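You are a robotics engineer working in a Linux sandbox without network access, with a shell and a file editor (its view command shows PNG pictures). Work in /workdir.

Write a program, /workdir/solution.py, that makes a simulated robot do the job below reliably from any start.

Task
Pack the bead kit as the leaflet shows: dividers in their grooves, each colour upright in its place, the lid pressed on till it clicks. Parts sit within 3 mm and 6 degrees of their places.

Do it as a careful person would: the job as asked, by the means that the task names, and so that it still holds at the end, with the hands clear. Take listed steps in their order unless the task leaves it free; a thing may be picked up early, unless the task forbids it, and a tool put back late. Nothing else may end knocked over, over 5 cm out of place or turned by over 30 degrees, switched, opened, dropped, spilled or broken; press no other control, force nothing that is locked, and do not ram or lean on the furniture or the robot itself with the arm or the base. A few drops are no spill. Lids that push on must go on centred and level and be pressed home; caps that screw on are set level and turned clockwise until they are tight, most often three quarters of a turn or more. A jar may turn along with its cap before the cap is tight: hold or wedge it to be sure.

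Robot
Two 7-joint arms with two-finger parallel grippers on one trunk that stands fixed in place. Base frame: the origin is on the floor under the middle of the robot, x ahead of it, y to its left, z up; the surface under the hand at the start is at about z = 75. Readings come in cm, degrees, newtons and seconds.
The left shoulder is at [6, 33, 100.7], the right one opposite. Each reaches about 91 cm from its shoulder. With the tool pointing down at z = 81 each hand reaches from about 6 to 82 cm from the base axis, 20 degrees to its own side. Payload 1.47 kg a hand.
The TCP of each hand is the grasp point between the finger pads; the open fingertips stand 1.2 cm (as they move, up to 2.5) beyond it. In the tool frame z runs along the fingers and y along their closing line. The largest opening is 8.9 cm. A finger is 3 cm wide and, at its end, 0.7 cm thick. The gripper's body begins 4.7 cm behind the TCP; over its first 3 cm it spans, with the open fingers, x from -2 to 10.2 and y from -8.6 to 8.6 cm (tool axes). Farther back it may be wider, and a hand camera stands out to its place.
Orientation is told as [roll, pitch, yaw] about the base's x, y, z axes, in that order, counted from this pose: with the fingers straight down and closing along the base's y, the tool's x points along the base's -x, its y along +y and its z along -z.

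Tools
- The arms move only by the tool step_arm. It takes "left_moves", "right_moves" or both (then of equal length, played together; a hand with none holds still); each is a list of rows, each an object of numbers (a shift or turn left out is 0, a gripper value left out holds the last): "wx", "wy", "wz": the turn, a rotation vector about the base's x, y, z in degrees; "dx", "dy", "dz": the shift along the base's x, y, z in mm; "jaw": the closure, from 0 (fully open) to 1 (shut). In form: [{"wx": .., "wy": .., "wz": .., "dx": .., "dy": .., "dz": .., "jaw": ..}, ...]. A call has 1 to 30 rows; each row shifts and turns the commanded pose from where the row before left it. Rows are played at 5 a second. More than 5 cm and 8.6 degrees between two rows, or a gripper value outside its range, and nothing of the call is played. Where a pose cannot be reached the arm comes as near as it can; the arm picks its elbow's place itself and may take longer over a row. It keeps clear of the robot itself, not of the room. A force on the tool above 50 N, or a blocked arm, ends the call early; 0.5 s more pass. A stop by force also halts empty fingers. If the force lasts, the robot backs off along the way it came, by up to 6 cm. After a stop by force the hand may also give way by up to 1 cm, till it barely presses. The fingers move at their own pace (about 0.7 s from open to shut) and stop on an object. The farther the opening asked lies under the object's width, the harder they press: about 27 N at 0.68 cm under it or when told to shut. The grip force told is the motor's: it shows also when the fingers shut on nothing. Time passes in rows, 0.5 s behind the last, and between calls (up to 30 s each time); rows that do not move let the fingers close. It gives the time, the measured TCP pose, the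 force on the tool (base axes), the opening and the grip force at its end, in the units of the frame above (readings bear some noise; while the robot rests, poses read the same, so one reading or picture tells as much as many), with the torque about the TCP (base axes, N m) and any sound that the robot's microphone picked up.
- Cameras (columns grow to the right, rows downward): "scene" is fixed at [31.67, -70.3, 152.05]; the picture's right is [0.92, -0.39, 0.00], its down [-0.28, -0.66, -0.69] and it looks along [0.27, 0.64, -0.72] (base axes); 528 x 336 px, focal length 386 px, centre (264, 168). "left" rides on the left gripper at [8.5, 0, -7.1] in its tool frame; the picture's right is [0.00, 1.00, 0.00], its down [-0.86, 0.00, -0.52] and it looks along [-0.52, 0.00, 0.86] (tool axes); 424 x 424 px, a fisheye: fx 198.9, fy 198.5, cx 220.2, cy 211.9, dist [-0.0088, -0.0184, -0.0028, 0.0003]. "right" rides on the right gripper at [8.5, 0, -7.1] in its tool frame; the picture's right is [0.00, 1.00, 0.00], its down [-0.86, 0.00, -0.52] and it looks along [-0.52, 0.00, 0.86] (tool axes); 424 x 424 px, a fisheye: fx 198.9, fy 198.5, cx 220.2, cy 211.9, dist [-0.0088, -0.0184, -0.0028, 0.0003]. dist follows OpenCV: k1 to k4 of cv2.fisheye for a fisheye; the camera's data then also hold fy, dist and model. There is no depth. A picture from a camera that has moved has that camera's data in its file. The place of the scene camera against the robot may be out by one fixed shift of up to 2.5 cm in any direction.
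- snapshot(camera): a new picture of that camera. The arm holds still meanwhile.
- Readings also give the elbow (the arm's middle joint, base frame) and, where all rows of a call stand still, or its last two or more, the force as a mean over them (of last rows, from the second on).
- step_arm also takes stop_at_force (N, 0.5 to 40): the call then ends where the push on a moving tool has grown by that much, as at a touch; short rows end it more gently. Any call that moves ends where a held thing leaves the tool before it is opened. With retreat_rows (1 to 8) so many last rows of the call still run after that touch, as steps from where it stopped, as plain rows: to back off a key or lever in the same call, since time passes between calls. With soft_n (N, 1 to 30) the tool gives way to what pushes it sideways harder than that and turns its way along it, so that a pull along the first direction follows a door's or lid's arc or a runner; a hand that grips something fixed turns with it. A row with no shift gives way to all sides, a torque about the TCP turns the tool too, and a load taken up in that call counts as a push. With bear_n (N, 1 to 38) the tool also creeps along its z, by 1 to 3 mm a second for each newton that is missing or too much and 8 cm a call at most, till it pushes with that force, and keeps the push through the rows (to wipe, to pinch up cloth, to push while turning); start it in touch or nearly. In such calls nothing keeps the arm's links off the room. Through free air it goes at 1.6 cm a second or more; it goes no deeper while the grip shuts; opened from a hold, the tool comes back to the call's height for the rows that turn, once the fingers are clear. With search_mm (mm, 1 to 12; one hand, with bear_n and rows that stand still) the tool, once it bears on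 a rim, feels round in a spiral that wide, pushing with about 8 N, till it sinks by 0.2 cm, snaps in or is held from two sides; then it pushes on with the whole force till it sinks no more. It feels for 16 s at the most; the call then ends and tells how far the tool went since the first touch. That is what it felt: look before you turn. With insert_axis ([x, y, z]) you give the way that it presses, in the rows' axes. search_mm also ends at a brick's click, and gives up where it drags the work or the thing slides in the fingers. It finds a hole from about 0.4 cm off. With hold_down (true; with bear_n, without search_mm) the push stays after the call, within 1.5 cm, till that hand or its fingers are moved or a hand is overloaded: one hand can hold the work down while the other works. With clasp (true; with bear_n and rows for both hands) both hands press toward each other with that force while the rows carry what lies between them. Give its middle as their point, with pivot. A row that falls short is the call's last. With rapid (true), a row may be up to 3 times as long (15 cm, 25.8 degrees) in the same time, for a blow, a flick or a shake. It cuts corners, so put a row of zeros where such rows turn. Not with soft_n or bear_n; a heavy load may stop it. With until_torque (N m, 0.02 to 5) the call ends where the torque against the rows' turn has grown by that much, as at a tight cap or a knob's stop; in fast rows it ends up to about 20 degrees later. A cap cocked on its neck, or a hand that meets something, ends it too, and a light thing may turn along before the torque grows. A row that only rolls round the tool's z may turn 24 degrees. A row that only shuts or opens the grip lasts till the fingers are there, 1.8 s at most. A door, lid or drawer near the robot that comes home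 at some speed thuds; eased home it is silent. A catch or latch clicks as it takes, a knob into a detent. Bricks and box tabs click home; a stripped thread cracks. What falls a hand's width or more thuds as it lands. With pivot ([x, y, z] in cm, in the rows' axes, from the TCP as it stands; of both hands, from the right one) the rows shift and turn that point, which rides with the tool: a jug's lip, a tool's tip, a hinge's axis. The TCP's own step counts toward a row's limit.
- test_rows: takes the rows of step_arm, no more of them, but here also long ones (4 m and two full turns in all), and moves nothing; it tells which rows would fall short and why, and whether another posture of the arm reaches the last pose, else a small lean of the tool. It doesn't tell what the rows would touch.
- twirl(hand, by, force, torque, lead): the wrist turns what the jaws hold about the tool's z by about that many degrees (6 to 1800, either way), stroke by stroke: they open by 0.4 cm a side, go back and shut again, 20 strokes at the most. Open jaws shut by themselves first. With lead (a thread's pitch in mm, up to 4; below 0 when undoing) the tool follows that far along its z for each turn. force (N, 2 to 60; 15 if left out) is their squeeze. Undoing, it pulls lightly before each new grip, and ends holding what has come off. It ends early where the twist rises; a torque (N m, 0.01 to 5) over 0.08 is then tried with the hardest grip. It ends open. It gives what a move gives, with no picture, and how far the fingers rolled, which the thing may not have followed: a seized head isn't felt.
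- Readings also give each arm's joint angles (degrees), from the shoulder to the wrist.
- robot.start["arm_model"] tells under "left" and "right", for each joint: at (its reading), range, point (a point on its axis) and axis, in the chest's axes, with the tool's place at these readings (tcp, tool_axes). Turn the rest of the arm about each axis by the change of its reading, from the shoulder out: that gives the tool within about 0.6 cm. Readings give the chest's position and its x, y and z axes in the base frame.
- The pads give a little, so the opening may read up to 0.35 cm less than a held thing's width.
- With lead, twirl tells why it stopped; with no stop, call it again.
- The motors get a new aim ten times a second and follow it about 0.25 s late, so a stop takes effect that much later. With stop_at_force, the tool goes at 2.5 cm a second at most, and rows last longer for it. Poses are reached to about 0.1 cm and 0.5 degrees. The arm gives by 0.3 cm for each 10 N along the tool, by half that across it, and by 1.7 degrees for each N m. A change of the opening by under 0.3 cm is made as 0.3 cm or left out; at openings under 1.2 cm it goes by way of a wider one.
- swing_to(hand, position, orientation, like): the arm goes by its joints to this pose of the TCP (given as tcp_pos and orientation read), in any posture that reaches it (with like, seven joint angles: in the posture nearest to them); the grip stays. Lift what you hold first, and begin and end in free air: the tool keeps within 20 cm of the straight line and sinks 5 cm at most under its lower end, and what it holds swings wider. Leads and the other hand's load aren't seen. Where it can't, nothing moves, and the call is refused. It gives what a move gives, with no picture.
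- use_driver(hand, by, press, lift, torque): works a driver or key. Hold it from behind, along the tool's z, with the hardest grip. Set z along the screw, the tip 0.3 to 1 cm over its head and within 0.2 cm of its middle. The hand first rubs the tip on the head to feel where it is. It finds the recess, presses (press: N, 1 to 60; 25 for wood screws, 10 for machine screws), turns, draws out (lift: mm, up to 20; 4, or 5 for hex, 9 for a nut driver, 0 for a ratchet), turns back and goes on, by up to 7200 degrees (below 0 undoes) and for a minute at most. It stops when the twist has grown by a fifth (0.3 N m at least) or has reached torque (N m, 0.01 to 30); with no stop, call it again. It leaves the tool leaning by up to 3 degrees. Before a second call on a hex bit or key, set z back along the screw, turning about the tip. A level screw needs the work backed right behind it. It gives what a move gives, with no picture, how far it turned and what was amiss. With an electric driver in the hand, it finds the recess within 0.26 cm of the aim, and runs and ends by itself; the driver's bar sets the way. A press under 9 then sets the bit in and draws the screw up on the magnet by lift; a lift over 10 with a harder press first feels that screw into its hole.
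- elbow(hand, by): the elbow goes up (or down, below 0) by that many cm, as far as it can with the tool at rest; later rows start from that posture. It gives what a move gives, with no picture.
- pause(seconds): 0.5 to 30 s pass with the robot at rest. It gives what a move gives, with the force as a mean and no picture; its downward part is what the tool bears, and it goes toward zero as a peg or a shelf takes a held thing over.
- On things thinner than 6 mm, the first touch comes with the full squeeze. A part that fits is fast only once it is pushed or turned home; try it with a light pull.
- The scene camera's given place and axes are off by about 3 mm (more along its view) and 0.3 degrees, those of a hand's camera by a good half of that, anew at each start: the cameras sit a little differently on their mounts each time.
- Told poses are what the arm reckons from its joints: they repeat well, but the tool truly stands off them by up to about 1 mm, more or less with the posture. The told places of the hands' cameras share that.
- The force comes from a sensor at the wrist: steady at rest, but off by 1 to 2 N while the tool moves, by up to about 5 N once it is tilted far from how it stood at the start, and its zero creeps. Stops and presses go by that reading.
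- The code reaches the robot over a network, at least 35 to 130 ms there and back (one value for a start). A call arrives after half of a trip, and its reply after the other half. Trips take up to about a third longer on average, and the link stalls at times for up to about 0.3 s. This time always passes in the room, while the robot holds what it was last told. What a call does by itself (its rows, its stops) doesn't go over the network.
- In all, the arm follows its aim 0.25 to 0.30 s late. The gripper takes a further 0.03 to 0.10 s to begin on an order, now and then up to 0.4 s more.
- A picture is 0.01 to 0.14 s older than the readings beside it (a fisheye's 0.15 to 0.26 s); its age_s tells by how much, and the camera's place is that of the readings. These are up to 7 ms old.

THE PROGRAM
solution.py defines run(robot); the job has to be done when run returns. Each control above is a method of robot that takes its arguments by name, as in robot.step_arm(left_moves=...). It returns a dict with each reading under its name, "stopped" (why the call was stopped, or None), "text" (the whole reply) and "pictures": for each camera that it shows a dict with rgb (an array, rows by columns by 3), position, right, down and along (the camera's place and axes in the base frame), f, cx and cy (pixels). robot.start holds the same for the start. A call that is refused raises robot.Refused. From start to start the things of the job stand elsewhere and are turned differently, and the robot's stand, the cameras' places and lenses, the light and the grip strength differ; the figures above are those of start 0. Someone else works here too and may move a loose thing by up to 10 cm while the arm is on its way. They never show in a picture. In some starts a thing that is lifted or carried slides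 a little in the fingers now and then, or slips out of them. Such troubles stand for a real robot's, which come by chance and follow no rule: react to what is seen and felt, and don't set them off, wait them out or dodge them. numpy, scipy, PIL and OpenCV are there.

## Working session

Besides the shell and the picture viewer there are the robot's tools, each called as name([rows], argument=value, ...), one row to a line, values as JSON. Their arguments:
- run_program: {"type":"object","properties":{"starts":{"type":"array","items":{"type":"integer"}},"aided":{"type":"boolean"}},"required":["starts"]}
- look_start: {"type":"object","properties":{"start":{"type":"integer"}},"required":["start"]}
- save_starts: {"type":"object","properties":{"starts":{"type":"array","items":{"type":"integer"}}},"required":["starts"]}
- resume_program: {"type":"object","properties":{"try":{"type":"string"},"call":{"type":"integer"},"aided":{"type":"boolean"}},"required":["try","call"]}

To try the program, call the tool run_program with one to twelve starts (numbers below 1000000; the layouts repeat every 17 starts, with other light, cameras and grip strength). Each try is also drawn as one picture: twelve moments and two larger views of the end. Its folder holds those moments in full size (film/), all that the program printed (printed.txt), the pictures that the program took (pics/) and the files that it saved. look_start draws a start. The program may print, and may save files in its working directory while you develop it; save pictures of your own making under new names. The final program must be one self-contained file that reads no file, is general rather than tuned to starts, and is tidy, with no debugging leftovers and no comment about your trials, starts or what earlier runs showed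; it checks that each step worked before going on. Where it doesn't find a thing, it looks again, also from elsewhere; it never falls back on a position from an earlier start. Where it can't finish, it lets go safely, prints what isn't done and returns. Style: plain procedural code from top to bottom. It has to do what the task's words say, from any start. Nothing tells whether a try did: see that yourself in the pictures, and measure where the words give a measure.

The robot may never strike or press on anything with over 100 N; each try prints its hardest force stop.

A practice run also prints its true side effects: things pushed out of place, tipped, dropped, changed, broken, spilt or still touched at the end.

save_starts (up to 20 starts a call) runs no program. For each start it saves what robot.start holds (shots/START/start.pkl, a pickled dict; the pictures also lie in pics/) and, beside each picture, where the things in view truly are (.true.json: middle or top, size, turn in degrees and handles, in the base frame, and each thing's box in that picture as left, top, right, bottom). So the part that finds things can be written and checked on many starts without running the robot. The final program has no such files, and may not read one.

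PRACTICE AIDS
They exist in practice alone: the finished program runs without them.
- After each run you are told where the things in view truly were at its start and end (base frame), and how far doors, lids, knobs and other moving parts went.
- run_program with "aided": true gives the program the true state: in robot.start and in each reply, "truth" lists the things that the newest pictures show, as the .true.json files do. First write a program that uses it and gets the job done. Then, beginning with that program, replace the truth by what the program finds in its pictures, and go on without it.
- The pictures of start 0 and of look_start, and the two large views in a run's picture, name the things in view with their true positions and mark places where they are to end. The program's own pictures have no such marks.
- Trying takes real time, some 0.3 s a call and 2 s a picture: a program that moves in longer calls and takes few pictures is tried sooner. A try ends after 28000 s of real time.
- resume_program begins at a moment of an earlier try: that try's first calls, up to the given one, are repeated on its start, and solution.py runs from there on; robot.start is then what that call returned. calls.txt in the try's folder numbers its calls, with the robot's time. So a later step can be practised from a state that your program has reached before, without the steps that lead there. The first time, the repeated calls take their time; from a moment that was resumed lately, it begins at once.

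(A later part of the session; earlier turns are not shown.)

View /workdir/runs/048_start117/film.png

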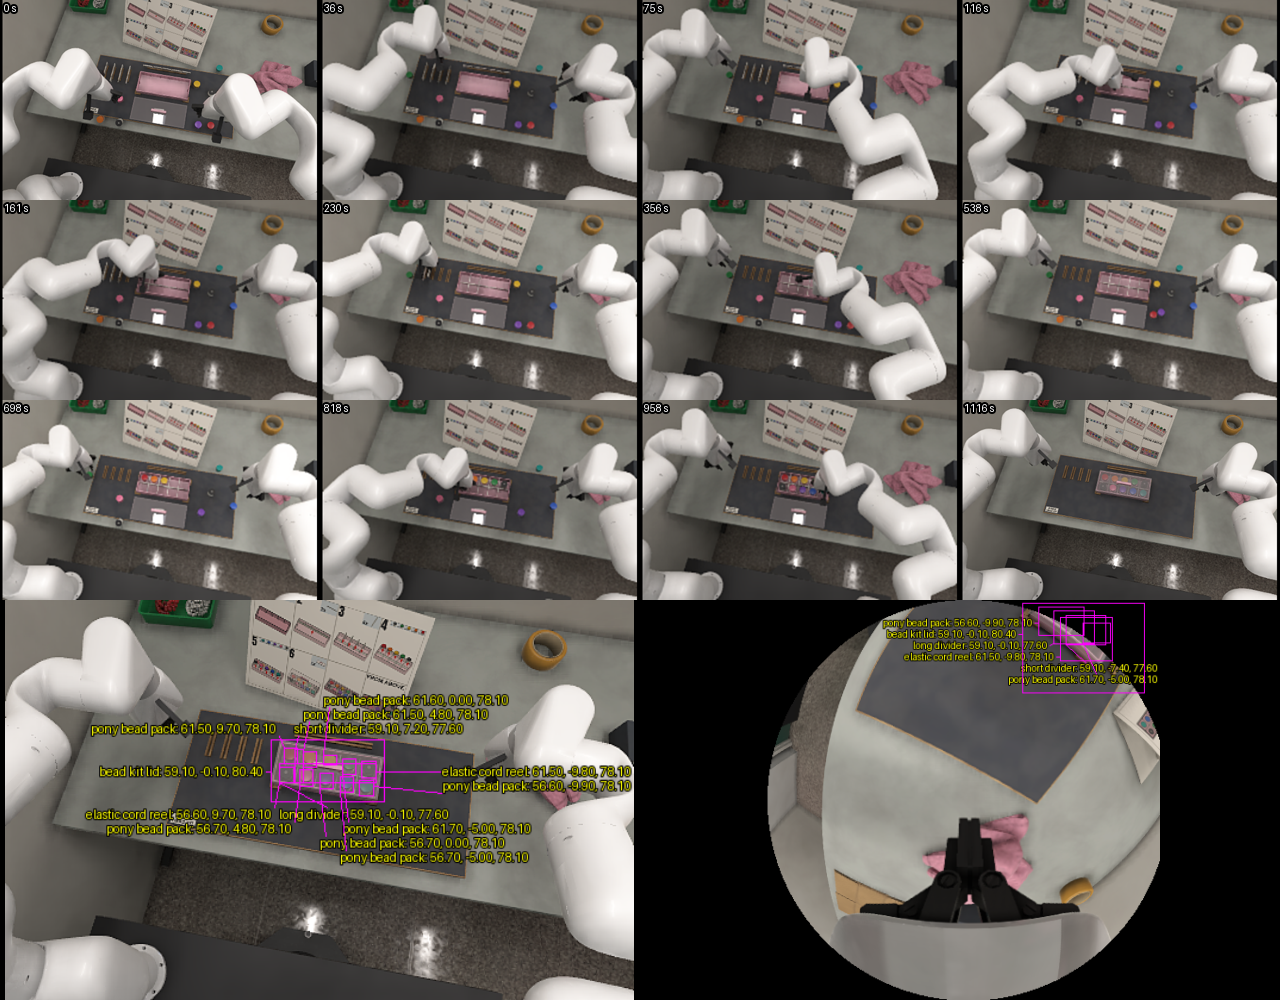

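```bash
cd /workdir; ls runs/048_start117 runs/048_start117/film; ls runs/048_start117/pics | wc -l; head -5 runs/048_start117/calls.txt
```

```text
runs/048_start117:
calls.txt
film
film.png
pics
printed.txt
solution.py

runs/048_start117/film:
00_0s.png
01_36s.png
02_75s.png
03_116s.png
04_161s.png
05_230s.png
06_356s.png
07_538s.png
08_698s.png
09_818s.png
10_958s.png
11_1116s.png
280
1 0.1 s snapshot
2 0.2 s snapshot
3 2.5 s step_arm
4 3.3 s step_arm
5 4.8 s swing_to
```

```bash
cd /workdir && ls runs/048_start117/pics | grep png | tr '\n' ' '; echo; tail -3 runs/048_start117/calls.txt; cat runs/048_start117/pics/$(ls runs/048_start117/pics | grep json | tail -1); cat tmp/mont.py; grep -c snapshot runs/048_start117/calls.txt
```

```text
000_left.png 000_right.png 000_scene.png 001_left.png 002_right.png 011_left.png 014_left.png 023_left.png 027_left.png 030_left.png 032_left.png 035_left.png 037_left.png 039_left.png 042_left.png 050_right.png 059_right.png 063_right.png 066_right.png 069_right.png 071_right.png 073_right.png 076_right.png 078_right.png 087_left.png 097_left.png 106_left.png 120_left.png 129_left.png 139_left.png 152_left.png 161_left.png 169_left.png 182_left.png 191_left.png 200_left.png 212_left.png 225_right.png 227_right.png 229_right.png 232_right.png 234_right.png 236_right.png 239_left.png 245_left.png 247_left.png 249_left.png 251_left.png 255_left.png 263_left.png 273_right.png 285_right.png 288_right.png 306_left.png 308_left.png 327_left.png 329_left.png 331_left.png 333_left.png 335_left.png 337_left.png 341_right.png 343_right.png 345_right.png 347_right.png 349_right.png 353_left.png 356_left.png 366_left.png 379_left.png 387_left.png 389_left.png 392_left.png 410_left.png 412_left.png 423_left.png 432_left.png 440_left.png 445_right.png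 448_right.png 458_right.png 467_right.png 471_left.png 475_left.png 486_left.png 495_left.png 499_right.png 503_right.png 513_right.png 522_right.png 526_left.png 529_left.png 547_left.png 549_left.png 559_left.png 569_left.png 577_left.png 579_left.png 582_left.png 592_left.png 602_left.png 610_left.png 614_right.png 617_right.png 627_right.png 636_right.png 639_right.png 642_right.png 652_right.png 661_right.png 663_right.png 666_right.png 678_right.png 690_right.png 692_right.png 694_right.png 696_right.png 698_right.png 700_right.png 702_right.png 704_right.png 712_right.png 714_right.png 722_right.png 725_right.png 733_right.png 736_right.png 744_right.png 748_left.png 750_left.png 752_left.png 754_left.png 756_left.png 758_left.png 761_right.png 764_right.png 766_right.png 768_right.png 770_right.png 774_left.png 
737 1112.3 s step_arm
738 1113.4 s step_arm
739 1116.4 s step_arm
{"position": [45.66, -8.57, 91.17], "right": [-1.0, -0.0029, 0.0024], "down": [-0.0012, 0.8532, 0.5215], "along": [-0.0036, 0.5215, -0.8532], "f": 198.9, "cx": 220.2, "cy": 211.9, "fy": 198.5, "dist": [-0.0088, -0.0184, -0.0028, 0.0003], "model": "fisheye", "age_s": 0.222}import cv2,sys,numpy as np
# usage: mont.py out scale cols files...
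out,sc,cols=sys.argv[1],float(sys.argv[2]),int(sys.argv[3])
ims=[cv2.resize(cv2.imread(f),None,fx=sc,fy=sc,interpolation=cv2.INTER_CUBIC) for f in sys.argv[4:]]
for im,f in zip(ims,sys.argv[4:]): cv2.putText(im,f.split('/')[-1],(2,14),0,0.5,(0,255,255),1)
H=max(i.shape[0] for i in ims);W=max(i.shape[1] for i in ims)
ims=[cv2.copyMakeBorder(i,0,H-i.shape[0],0,W-i.shape[1],0) for i in ims]
while len(ims)%cols: ims.append(np.zeros_like(ims[0]))
cv2.imwrite(out,np.vstack([np.hstack(ims[i:i+cols]) for i in range(0,len(ims),cols)]))
137
```

```bash
cd /workdir/runs/048_start117/pics && python /workdir/tmp/mont.py /workdir/tmp/a.png 0.9 4 285_right.png 288_right.png 306_left.png 308_left.png 353_left.png 356_left.png 366_left.png 569_left.png 702_right.png 704_right.png 712_right.png 714_right.png
```

```text
(no output)
```

View /workdir/tmp/a.png

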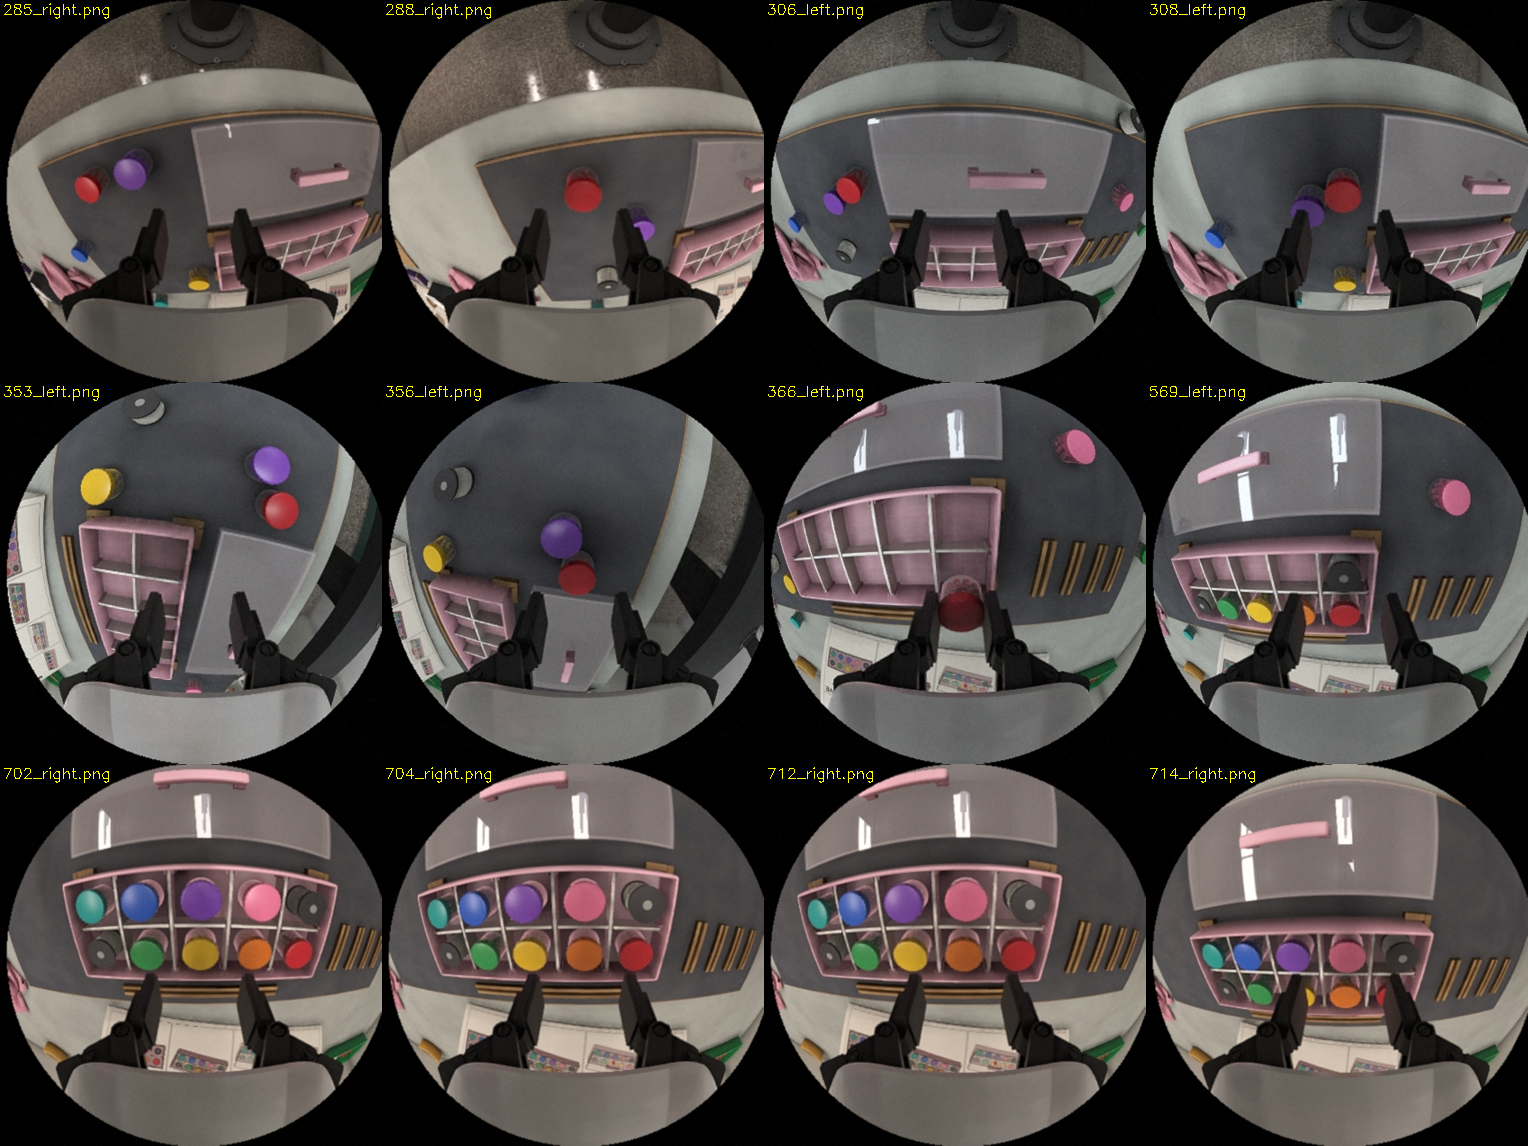

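run_program(starts=[120,121,122,123,124,125])

```text
start 120: the program ran to its end; ended at 856 s after 624 calls; force stops 0; side effects: none; picture: runs/049_start120/film.png
truly, at the start (base frame, cm): long divider middle [63.5, -10.0, 77.2], turned -90.0 degrees; short divider middle [57.0, 8.5, 77.2], turned 0.0 degrees; short divider middle [57.0, 12.5, 77.2], turned 0.0 degrees; short divider middle [57.0, 16.5, 77.2], turned 0.0 degrees; short divider middle [57.0, 20.5, 77.2], turned 0.0 degrees; pony bead pack middle [40.1, -35.3, 77.7], turned -19.0 degrees; pony bead pack middle [34.7, 8.1, 77.7], turned -96.0 degrees; pony bead pack middle [48.8, -30.1, 77.7], turned 10.0 degrees; pony bead pack middle [55.1, 29.3, 76.6], turned -179.0 degrees; elastic cord reel middle [45.0, -41.3, 77.7], turned -145.0 degrees; elastic cord reel middle [48.6, 16.4, 77.7], turned -162.0 degrees; pony bead pack middle [42.8, 21.9, 77.7], turned 164.0 degrees; pony bead pack middle [40.2, -28.0, 77.7], turned 63.0 degrees; pony bead pack middle [63.4, -44.4, 77.7], turned 20.0 degrees; pony bead pack middle [66.3, -32.6, 77.7], turned -58.0 degrees; bead kit lid middle [40.8, -10.0, 78.0], turned -90.0 degrees
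truly, at the end (base frame, cm): long divider middle [54.1, -10.1, 77.6], turned -90.0 degrees; short divider middle [54.1, -2.7, 77.6], turned 0.0 degrees; short divider middle [54.1, -7.6, 77.6], turned 0.0 degrees; short divider middle [54.1, -12.5, 77.6], turned 0.0 degrees; short divider middle [54.1, -17.4, 77.6], turned 0.0 degrees; pony bead pack middle [56.5, -0.2, 78.1], turned 21.0 degrees; pony bead pack middle [56.5, -5.1, 78.1], turned -86.0 degrees; pony bead pack middle [56.5, -10.0, 78.1], turned 40.0 degrees; pony bead pack middle [56.6, -14.9, 78.1], turned 8.0 degrees; elastic cord reel middle [56.5, -19.9, 78.1], turned -96.0 degrees; elastic cord reel middle [51.6, -0.2, 78.1], turned -169.0 degrees; pony bead pack middle [51.7, -5.2, 78.1], turned 145.0 degrees; pony bead pack middle [51.6, -9.9, 78.1], turned 93.0 degrees; pony bead pack middle [51.6, -15.0, 78.1], turned 71.0 degrees; pony bead pack middle [51.6, -19.9, 78.1], turned -28.0 degrees; bead kit lid middle [54.1, -10.1, 80.4], turned -90.0 degrees
The kit is packed and its lid has clicked.

start 121: the program ran to its end; ended at 816 s after 588 calls; force stops 0; side effects: none; picture: runs/049_start121/film.png
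truly, at the start (base frame, cm): long divider middle [63.5, 5.0, 77.2], turned -90.0 degrees; short divider middle [57.0, 23.5, 77.2], turned 0.0 degrees; short divider middle [57.0, 27.5, 77.2], turned 0.0 degrees; short divider middle [57.0, 31.5, 77.2], turned 0.0 degrees; short divider middle [57.0, 35.5, 77.2], turned 0.0 degrees; pony bead pack middle [60.4, -29.1, 77.7], turned 115.0 degrees; pony bead pack middle [35.8, 32.1, 77.7], turned 103.0 degrees; pony bead pack middle [57.2, -14.2, 77.7], turned 144.0 degrees; pony bead pack middle [36.5, 22.5, 77.7], turned -74.0 degrees; elastic cord reel middle [41.6, -26.8, 77.7], turned -21.0 degrees; elastic cord reel middle [55.8, 40.0, 77.7], turned -115.0 degrees; pony bead pack middle [64.6, 40.8, 77.7], turned 89.0 degrees; pony bead pack middle [40.2, -13.4, 77.7], turned 108.0 degrees; pony bead pack middle [52.1, -24.4, 77.7], turned 10.0 degrees; pony bead pack middle [65.1, -20.2, 77.7], turned -131.0 degrees; bead kit lid middle [40.8, 5.0, 78.0], turned -90.0 degrees
truly, at the end (base frame, cm): long divider middle [54.1, 5.0, 77.6], turned -90.0 degrees; short divider middle [54.1, 12.4, 77.6], turned 0.0 degrees; short divider middle [54.1, 7.5, 77.6], turned 0.0 degrees; short divider middle [54.1, 2.6, 77.6], turned 0.0 degrees; short divider middle [54.1, -2.3, 77.6], turned 0.0 degrees; pony bead pack middle [56.5, 14.9, 78.1], turned 146.0 degrees; pony bead pack middle [56.6, 10.0, 78.1], turned 74.0 degrees; pony bead pack middle [56.6, 5.0, 78.1], turned 154.0 degrees; pony bead pack middle [56.7, 0.1, 78.1], turned -95.0 degrees; elastic cord reel middle [56.5, -4.8, 78.1], turned 10.0 degrees; elastic cord reel middle [51.6, 14.9, 78.1], turned -154.0 degrees; pony bead pack middle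 [51.6, 10.0, 78.1], turned 48.0 degrees; pony bead pack middle [51.5, 4.9, 78.1], turned 118.0 degrees; pony bead pack middle [51.6, 0.1, 78.1], turned 31.0 degrees; pony bead pack middle [51.7, -4.8, 78.1], turned -111.0 degrees; bead kit lid middle [54.1, 5.0, 80.4], turned -90.0 degrees
The kit is packed and its lid has clicked.

start 122: the program ran to its end; ended at 860 s after 617 calls; force stops 0; side effects: none; picture: runs/049_start122/film.png
truly, at the start (base frame, cm): long divider middle [68.5, -5.0, 77.2], turned -90.0 degrees; short divider middle [62.0, 13.5, 77.2], turned 0.0 degrees; short divider middle [62.0, 17.5, 77.2], turned 0.0 degrees; short divider middle [62.0, 21.5, 77.2], turned 0.0 degrees; short divider middle [62.0, 25.5, 77.2], turned 0.0 degrees; pony bead pack middle [66.8, -36.2, 77.7], turned 179.0 degrees; pony bead pack middle [47.3, 27.0, 77.7], turned 19.0 degrees; pony bead pack middle [68.6, -24.0, 77.7], turned 93.0 degrees; pony bead pack middle [45.2, 14.5, 77.7], turned -58.0 degrees; elastic cord reel middle [50.1, -36.6, 77.7], turned 146.0 degrees; elastic cord reel middle [66.4, 33.4, 76.5], turned -115.0 degrees; pony bead pack middle [54.4, 34.7, 76.6], turned 173.0 degrees; pony bead pack middle [62.5, -24.7, 77.7], turned 97.0 degrees; pony bead pack middle [43.0, -30.6, 77.7], turned 36.0 degrees; pony bead pack middle [75.0, -32.4, 76.5], turned -104.0 degrees; bead kit lid middle [45.8, -5.0, 78.0], turned -90.0 degrees
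truly, at the end (base frame, cm): long divider middle [59.1, -5.0, 77.6], turned -90.0 degrees; short divider middle [59.1, 2.3, 77.6], turned 0.0 degrees; short divider middle [59.1, -2.6, 77.6], turned 0.0 degrees; short divider middle [59.1, -7.5, 77.6], turned 0.0 degrees; short divider middle [59.1, -12.4, 77.6], turned 0.0 degrees; pony bead pack middle [61.5, 4.7, 78.1], turned -144.0 degrees; pony bead pack middle [61.7, -0.1, 78.1], turned -11.0 degrees; pony bead pack middle [61.5, -5.0, 78.1], turned 124.0 degrees; pony bead pack middle [61.6, -9.9, 78.1], turned -78.0 degrees; elastic cord reel middle [61.5, -14.8, 78.1], turned -171.0 degrees; elastic cord reel middle [56.5, 4.8, 78.1], turned -154.0 degrees; pony bead pack middle [56.5, 0.0, 78.1], turned -17.0 degrees; pony bead pack middle [56.5, -5.0, 78.1], turned 127.0 degrees; pony bead pack middle [56.6, -9.9, 78.1], turned 65.0 degrees; pony bead pack middle [56.7, -14.8, 78.1], turned -77.0 degrees; bead kit lid middle [59.1, -5.0, 80.4], turned -90.0 degrees
The kit is packed and its lid has clicked.

start 123: the program ran to its end; ended at 1375 s after 899 calls; force stops 0; side effects: none; picture: runs/049_start123/film.png
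truly, at the start (base frame, cm): long divider middle [58.5, -10.0, 77.2], turned -90.0 degrees; short divider middle [52.0, 8.5, 77.2], turned 0.0 degrees; short divider middle [52.0, 12.5, 77.2], turned 0.0 degrees; short divider middle [52.0, 16.5, 77.2], turned 0.0 degrees; short divider middle [52.0, 20.5, 77.2], turned 0.0 degrees; pony bead pack middle [32.6, -35.7, 77.7], turned -39.0 degrees; pony bead pack middle [47.0, 28.2, 76.5], turned -28.0 degrees; pony bead pack middle [56.3, -27.0, 77.7], turned -80.0 degrees; pony bead pack middle [43.1, 8.8, 77.7], turned 150.0 degrees; elastic cord reel middle [37.5, -41.8, 77.7], turned 15.0 degrees; elastic cord reel middle [64.8, 22.8, 76.6], turned 92.0 degrees; pony bead pack middle [36.0, 13.5, 77.7], turned 28.0 degrees; pony bead pack middle [48.0, -29.2, 77.7], turned -32.0 degrees; pony bead pack middle [40.1, -50.1, 76.6], turned -4.0 degrees; pony bead pack middle [64.1, -39.2, 76.5], turned 45.0 degrees; bead kit lid middle [35.8, -10.0, 78.0], turned -90.0 degrees
truly, at the end (base frame, cm): long divider middle [49.1, -10.0, 77.6], turned -90.0 degrees; short divider middle [49.1, -2.6, 77.6], turned 0.0 degrees; short divider middle [49.1, -7.5, 77.6], turned 0.0 degrees; short divider middle [49.1, -12.5, 77.6], turned 0.0 degrees; short divider middle [49.1, -17.3, 77.6], turned 0.0 degrees; pony bead pack middle [51.5, -0.2, 78.1], turned -11.0 degrees; pony bead pack middle [51.6, -5.1, 78.1], turned -58.0 degrees; pony bead pack middle [51.6, -10.0, 78.1], turned -50.0 degrees; pony bead pack middle [51.7, -14.9, 78.1], turned 150.0 degrees; elastic cord reel middle [51.6, -19.8, 78.1], turned 64.0 degrees; elastic cord reel middle [46.5, -0.3, 78.1], turned -56.0 degrees; pony bead pack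 middle [46.7, -5.1, 78.1], turned 37.0 degrees; pony bead pack middle [46.8, -9.9, 78.1], turned -2.0 degrees; pony bead pack middle [46.7, -14.9, 78.1], turned 134.0 degrees; pony bead pack middle [46.7, -19.8, 78.1], turned 84.0 degrees; bead kit lid middle [49.1, -10.0, 80.4], turned -90.0 degrees
long divider: the divider is not in its grooves.
long divider: the divider is not in its grooves.
short divider 2: it slipped out of the fingers.
cell 7 (pink): the fingers missed it.
The kit is packed and its lid has clicked.

start 124: the program ran to its end; ended at 861 s after 586 calls; force stops 0; side effects: none; picture: runs/049_start124/film.png
truly, at the start (base frame, cm): long divider middle [68.5, 10.0, 77.2], turned -90.0 degrees; short divider middle [62.0, 28.5, 77.2], turned 0.0 degrees; short divider middle [62.0, 32.5, 77.2], turned 0.0 degrees; short divider middle [62.0, 36.5, 77.2], turned 0.0 degrees; short divider middle [62.0, 40.5, 77.2], turned 0.0 degrees; pony bead pack middle [39.8, -9.3, 77.7], turned 61.0 degrees; pony bead pack middle [40.8, 26.4, 77.7], turned -139.0 degrees; pony bead pack middle [59.3, -6.4, 77.7], turned 155.0 degrees; pony bead pack middle [70.6, 43.2, 77.7], turned 104.0 degrees; elastic cord reel middle [73.2, -20.9, 77.0], turned 116.0 degrees; elastic cord reel middle [43.1, 32.8, 77.7], turned -32.0 degrees; pony bead pack middle [51.0, 48.0, 76.5], turned 117.0 degrees; pony bead pack middle [46.5, -7.2, 77.7], turned 134.0 degrees; pony bead pack middle [46.7, -22.4, 77.7], turned 165.0 degrees; pony bead pack middle [69.1, -14.4, 77.7], turned 38.0 degrees; bead kit lid middle [45.8, 10.0, 78.0], turned -90.0 degrees
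truly, at the end (base frame, cm): long divider middle [59.0, 10.1, 77.6], turned -90.0 degrees; short divider middle [59.0, 17.4, 77.6], turned 0.0 degrees; short divider middle [59.1, 12.5, 77.6], turned 0.0 degrees; short divider middle [59.0, 7.6, 77.6], turned 0.0 degrees; short divider middle [59.1, 2.7, 77.6], turned 0.0 degrees; pony bead pack middle [61.6, 19.9, 78.1], turned 80.0 degrees; pony bead pack middle [61.5, 15.0, 78.1], turned -159.0 degrees; pony bead pack middle [61.6, 10.2, 78.1], turned 155.0 degrees; pony bead pack middle [61.7, 5.1, 78.1], turned 64.0 degrees; elastic cord reel middle [61.6, 0.3, 78.1], turned 44.0 degrees; elastic cord reel middle [56.6, 19.8, 78.1], turned -60.0 degrees; pony bead pack middle [56.6, 15.0, 78.1], turned 67.0 degrees; pony bead pack middle [56.7, 10.2, 78.1], turned 134.0 degrees; pony bead pack middle [56.7, 5.1, 78.1], turned -174.0 degrees; pony bead pack middle [56.6, 0.3, 78.1], turned 57.0 degrees; bead kit lid middle [59.1, 10.1, 80.4], turned -90.0 degrees
The kit is packed and its lid has clicked.

start 125: the program ran to its end; ended at 997 s after 651 calls; force stops 0; side effects: none; picture: runs/049_start125/film.png
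truly, at the start (base frame, cm): long divider middle [58.5, 10.0, 77.2], turned -90.0 degrees; short divider middle [52.0, 28.5, 77.2], turned 0.0 degrees; short divider middle [52.0, 32.5, 77.2], turned 0.0 degrees; short divider middle [52.0, 36.5, 77.2], turned 0.0 degrees; short divider middle [52.0, 40.5, 77.2], turned 0.0 degrees; pony bead pack middle [44.0, -27.9, 76.5], turned -51.0 degrees; pony bead pack middle [61.1, 43.7, 77.7], turned -71.0 degrees; pony bead pack middle [50.9, -8.7, 77.7], turned -112.0 degrees; pony bead pack middle [29.7, 35.1, 77.7], turned -69.0 degrees; elastic cord reel middle [54.1, -24.7, 77.7], turned 103.0 degrees; elastic cord reel middle [42.6, 43.6, 77.7], turned 122.0 degrees; pony bead pack middle [33.3, 43.3, 77.7], turned 125.0 degrees; pony bead pack middle [41.6, -6.7, 77.7], turned -54.0 degrees; pony bead pack middle [41.8, -18.3, 77.7], turned -45.0 degrees; pony bead pack middle [60.8, -13.9, 77.7], turned -153.0 degrees; bead kit lid middle [35.8, 10.0, 78.0], turned -90.0 degrees
truly, at the end (base frame, cm): long divider middle [49.1, 9.9, 77.6], turned -90.0 degrees; short divider middle [49.1, 17.2, 77.6], turned 0.0 degrees; short divider middle [49.1, 12.4, 77.6], turned 0.0 degrees; short divider middle [49.1, 7.4, 77.6], turned 0.0 degrees; short divider middle [49.1, 2.6, 77.6], turned 0.0 degrees; pony bead pack middle [51.7, 19.7, 78.1], turned 11.0 degrees; pony bead pack middle [51.5, 14.8, 78.1], turned -121.0 degrees; pony bead pack middle [51.6, 9.9, 78.1], turned -101.0 degrees; pony bead pack middle [51.6, 4.9, 78.1], turned -108.0 degrees; elastic cord reel middle [51.7, 0.1, 78.1], turned 132.0 degrees; elastic cord reel middle [46.5, 19.7, 78.1], turned 78.0 degrees; pony bead pack middle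 [46.6, 14.8, 78.1], turned 65.0 degrees; pony bead pack middle [46.7, 10.0, 78.1], turned -54.0 degrees; pony bead pack middle [46.7, 5.1, 78.1], turned -34.0 degrees; pony bead pack middle [46.7, 0.1, 78.1], turned -133.0 degrees; bead kit lid middle [49.1, 9.9, 80.4], turned -90.0 degrees
cell 9 (blue): it slipped out of the fingers.
The kit is packed and its lid has clicked.
```

```bash
cd /workdir && cp solution.py final_v1.py
cat > tmp/chk.py <<'EOF'
import numpy as np
# start: lid xy, then ten packs' xy at the end
E={114:(64.1,-10.0,[66.6,-0.2,66.6,-5.1,66.6,-10,66.7,-14.9,66.5,-19.8,61.6,-0.2,61.8,-5.1,61.6,-9.9,61.7,-14.9,61.7,-19.8]),
115:(54.1,0,[56.6,9.9,56.5,5,56.7,0,56.6,-4.9,56.5,-9.8,51.6,9.8,51.8,4.9,51.7,.1,51.6,-5,51.8,-9.8]),
116:(54.1,-4.9,[56.5,4.9,56.6,0,56.5,-4.9,56.7,-9.8,56.5,-14.7,51.6,5,51.6,.1,51.6,-4.8,51.5,-9.8,51.6,-14.7]),
117:(59.1,-.1,[61.5,9.7,61.5,4.8,61.6,0,61.7,-5,61.5,-9.8,56.6,9.7,56.7,4.8,56.7,0,56.7,-5,56.6,-9.9]),
118:(54.1,0,[56.6,9.8,56.5,4.8,56.7,0,56.7,-4.9,56.6,-9.8,51.6,9.7,51.6,4.9,51.7,0,51.6,-4.9,51.7,-9.8]),
119:(64.0,-9.9,[66.4,-.1,66.5,-4.9,66.5,-10,66.6,-14.8,66.5,-19.7,61.6,-.1,61.4,-5,61.5,-9.8,61.5,-14.8,61.7,-19.7]),
120:(54.1,-10.1,[56.5,-.2,56.5,-5.1,56.5,-10,56.6,-14.9,56.5,-19.9,51.6,-.2,51.7,-5.2,51.6,-9.9,51.6,-15,51.6,-19.9]),
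121:(54.1,5,[56.5,14.9,56.6,10,56.6,5,56.7,.1,56.5,-4.8,51.6,14.9,51.6,10,51.5,4.9,51.6,.1,51.7,-4.8]),
122:(59.1,-5,[61.5,4.7,61.7,-.1,61.5,-5,61.6,-9.9,61.5,-14.8,56.5,4.8,56.5,0,56.5,-5,56.6,-9.9,56.7,-14.8]),
123:(49.1,-10,[51.5,-.2,51.6,-5.1,51.6,-10,51.7,-14.9,51.6,-19.8,46.5,-.3,46.7,-5.1,46.8,-9.9,46.7,-14.9,46.7,-19.8]),
124:(59.1,10.1,[61.6,19.9,61.5,15,61.6,10.2,61.7,5.1,61.6,.3,56.6,19.8,56.6,15,56.7,10.2,56.7,5.1,56.6,.3]),
125:(49.1,9.9,[51.7,19.7,51.5,14.8,51.6,9.9,51.6,4.9,51.7,.1,46.5,19.7,46.6,14.8,46.7,10,46.7,5.1,46.7,.1])}
ideal=np.array([(2.45*(1 if i<5 else -1),4.9*(2-i%5)) for i in range(10)]); A=[]
for s,(x,y,p) in E.items():
    e=np.reshape(p,(10,2))-[x,y]-ideal; A.append(e); print(s,'max %.2f'%np.linalg.norm(e,axis=1).max())
print(np.mean(A,0).round(2).T)
EOF
python tmp/chk.py; ls runs/049_start123/pics | grep png | sed -n 20,70p | tr '\n' ' '
```

```text
114 max 0.15
115 max 0.15
116 max 0.15
117 max 0.15
118 max 0.15
119 max 0.15
120 max 0.21
121 max 0.18
122 max 0.18
123 max 0.18
124 max 0.18
125 max 0.15
[[-0.    0.01  0.04  0.12 -0.   -0.07 -0.01 -0.01 -0.02  0.03]
 [ 0.02  0.02  0.02 -0.01  0.01 -0.    0.02  0.07 -0.01  0.  ]]
069_right.png 071_right.png 073_right.png 076_right.png 078_right.png 082_right.png 092_right.png 110_right.png 116_right.png 119_right.png 121_right.png 123_right.png 125_right.png 128_right.png 133_left.png 135_left.png 137_left.png 139_left.png 142_left.png 146_right.png 148_right.png 150_right.png 168_right.png 177_right.png 196_right.png 199_right.png 201_right.png 203_right.png 205_right.png 207_right.png 209_right.png 214_left.png 216_left.png 218_left.png 220_left.png 223_left.png 227_right.png 232_right.png 234_right.png 251_right.png 260_right.png 273_right.png 283_right.png 286_right.png 288_right.png 290_right.png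 292_right.png 296_left.png 301_left.png 304_left.png 306_left.png 
```

```bash
cd /workdir/runs/049_start123/pics && python /workdir/tmp/mont.py /workdir/tmp/a.png 0.9 4 082_right.png 092_right.png 110_right.png 116_right.png 146_right.png 168_right.png 177_right.png 196_right.png 199_right.png 251_right.png 260_right.png 273_right.png; sed -n 78,120p ../calls.txt | tr '\n' ';'
```

```text
78 98.8 s step_arm;79 99.7 s step_arm;80 101.8 s step_arm;81 107.9 s step_arm;82 108.9 s step_arm;83 115.0 s step_arm;84 116.3 s step_arm;85 122.5 s step_arm;86 123.5 s step_arm;87 124.6 s step_arm;88 126.0 s step_arm;89 129.4 s step_arm;90 129.4 s snapshot;91 130.4 s step_arm;92 131.6 s step_arm;93 133.1 s swing_to;94 134.1 s pause;95 135.7 s step_arm;96 135.7 s snapshot;97 137.5 s step_arm;98 137.6 s snapshot;99 139.8 s step_arm;100 139.8 s snapshot;101 141.4 s step_arm;102 141.4 s snapshot;103 143.6 s step_arm;104 143.7 s snapshot;105 147.8 s step_arm;106 147.9 s snapshot;107 148.7 s step_arm;108 152.3 s step_arm;109 156.2 s step_arm;110 156.3 s snapshot;111 158.5 s step_arm;112 158.5 s snapshot;113 160.5 s step_arm;114 160.6 s snapshot;115 162.7 s step_arm;116 162.8 s snapshot;117 167.2 s step_arm;118 167.2 s snapshot;119 185.5 s step_arm;120 188.9 s step_arm;
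```

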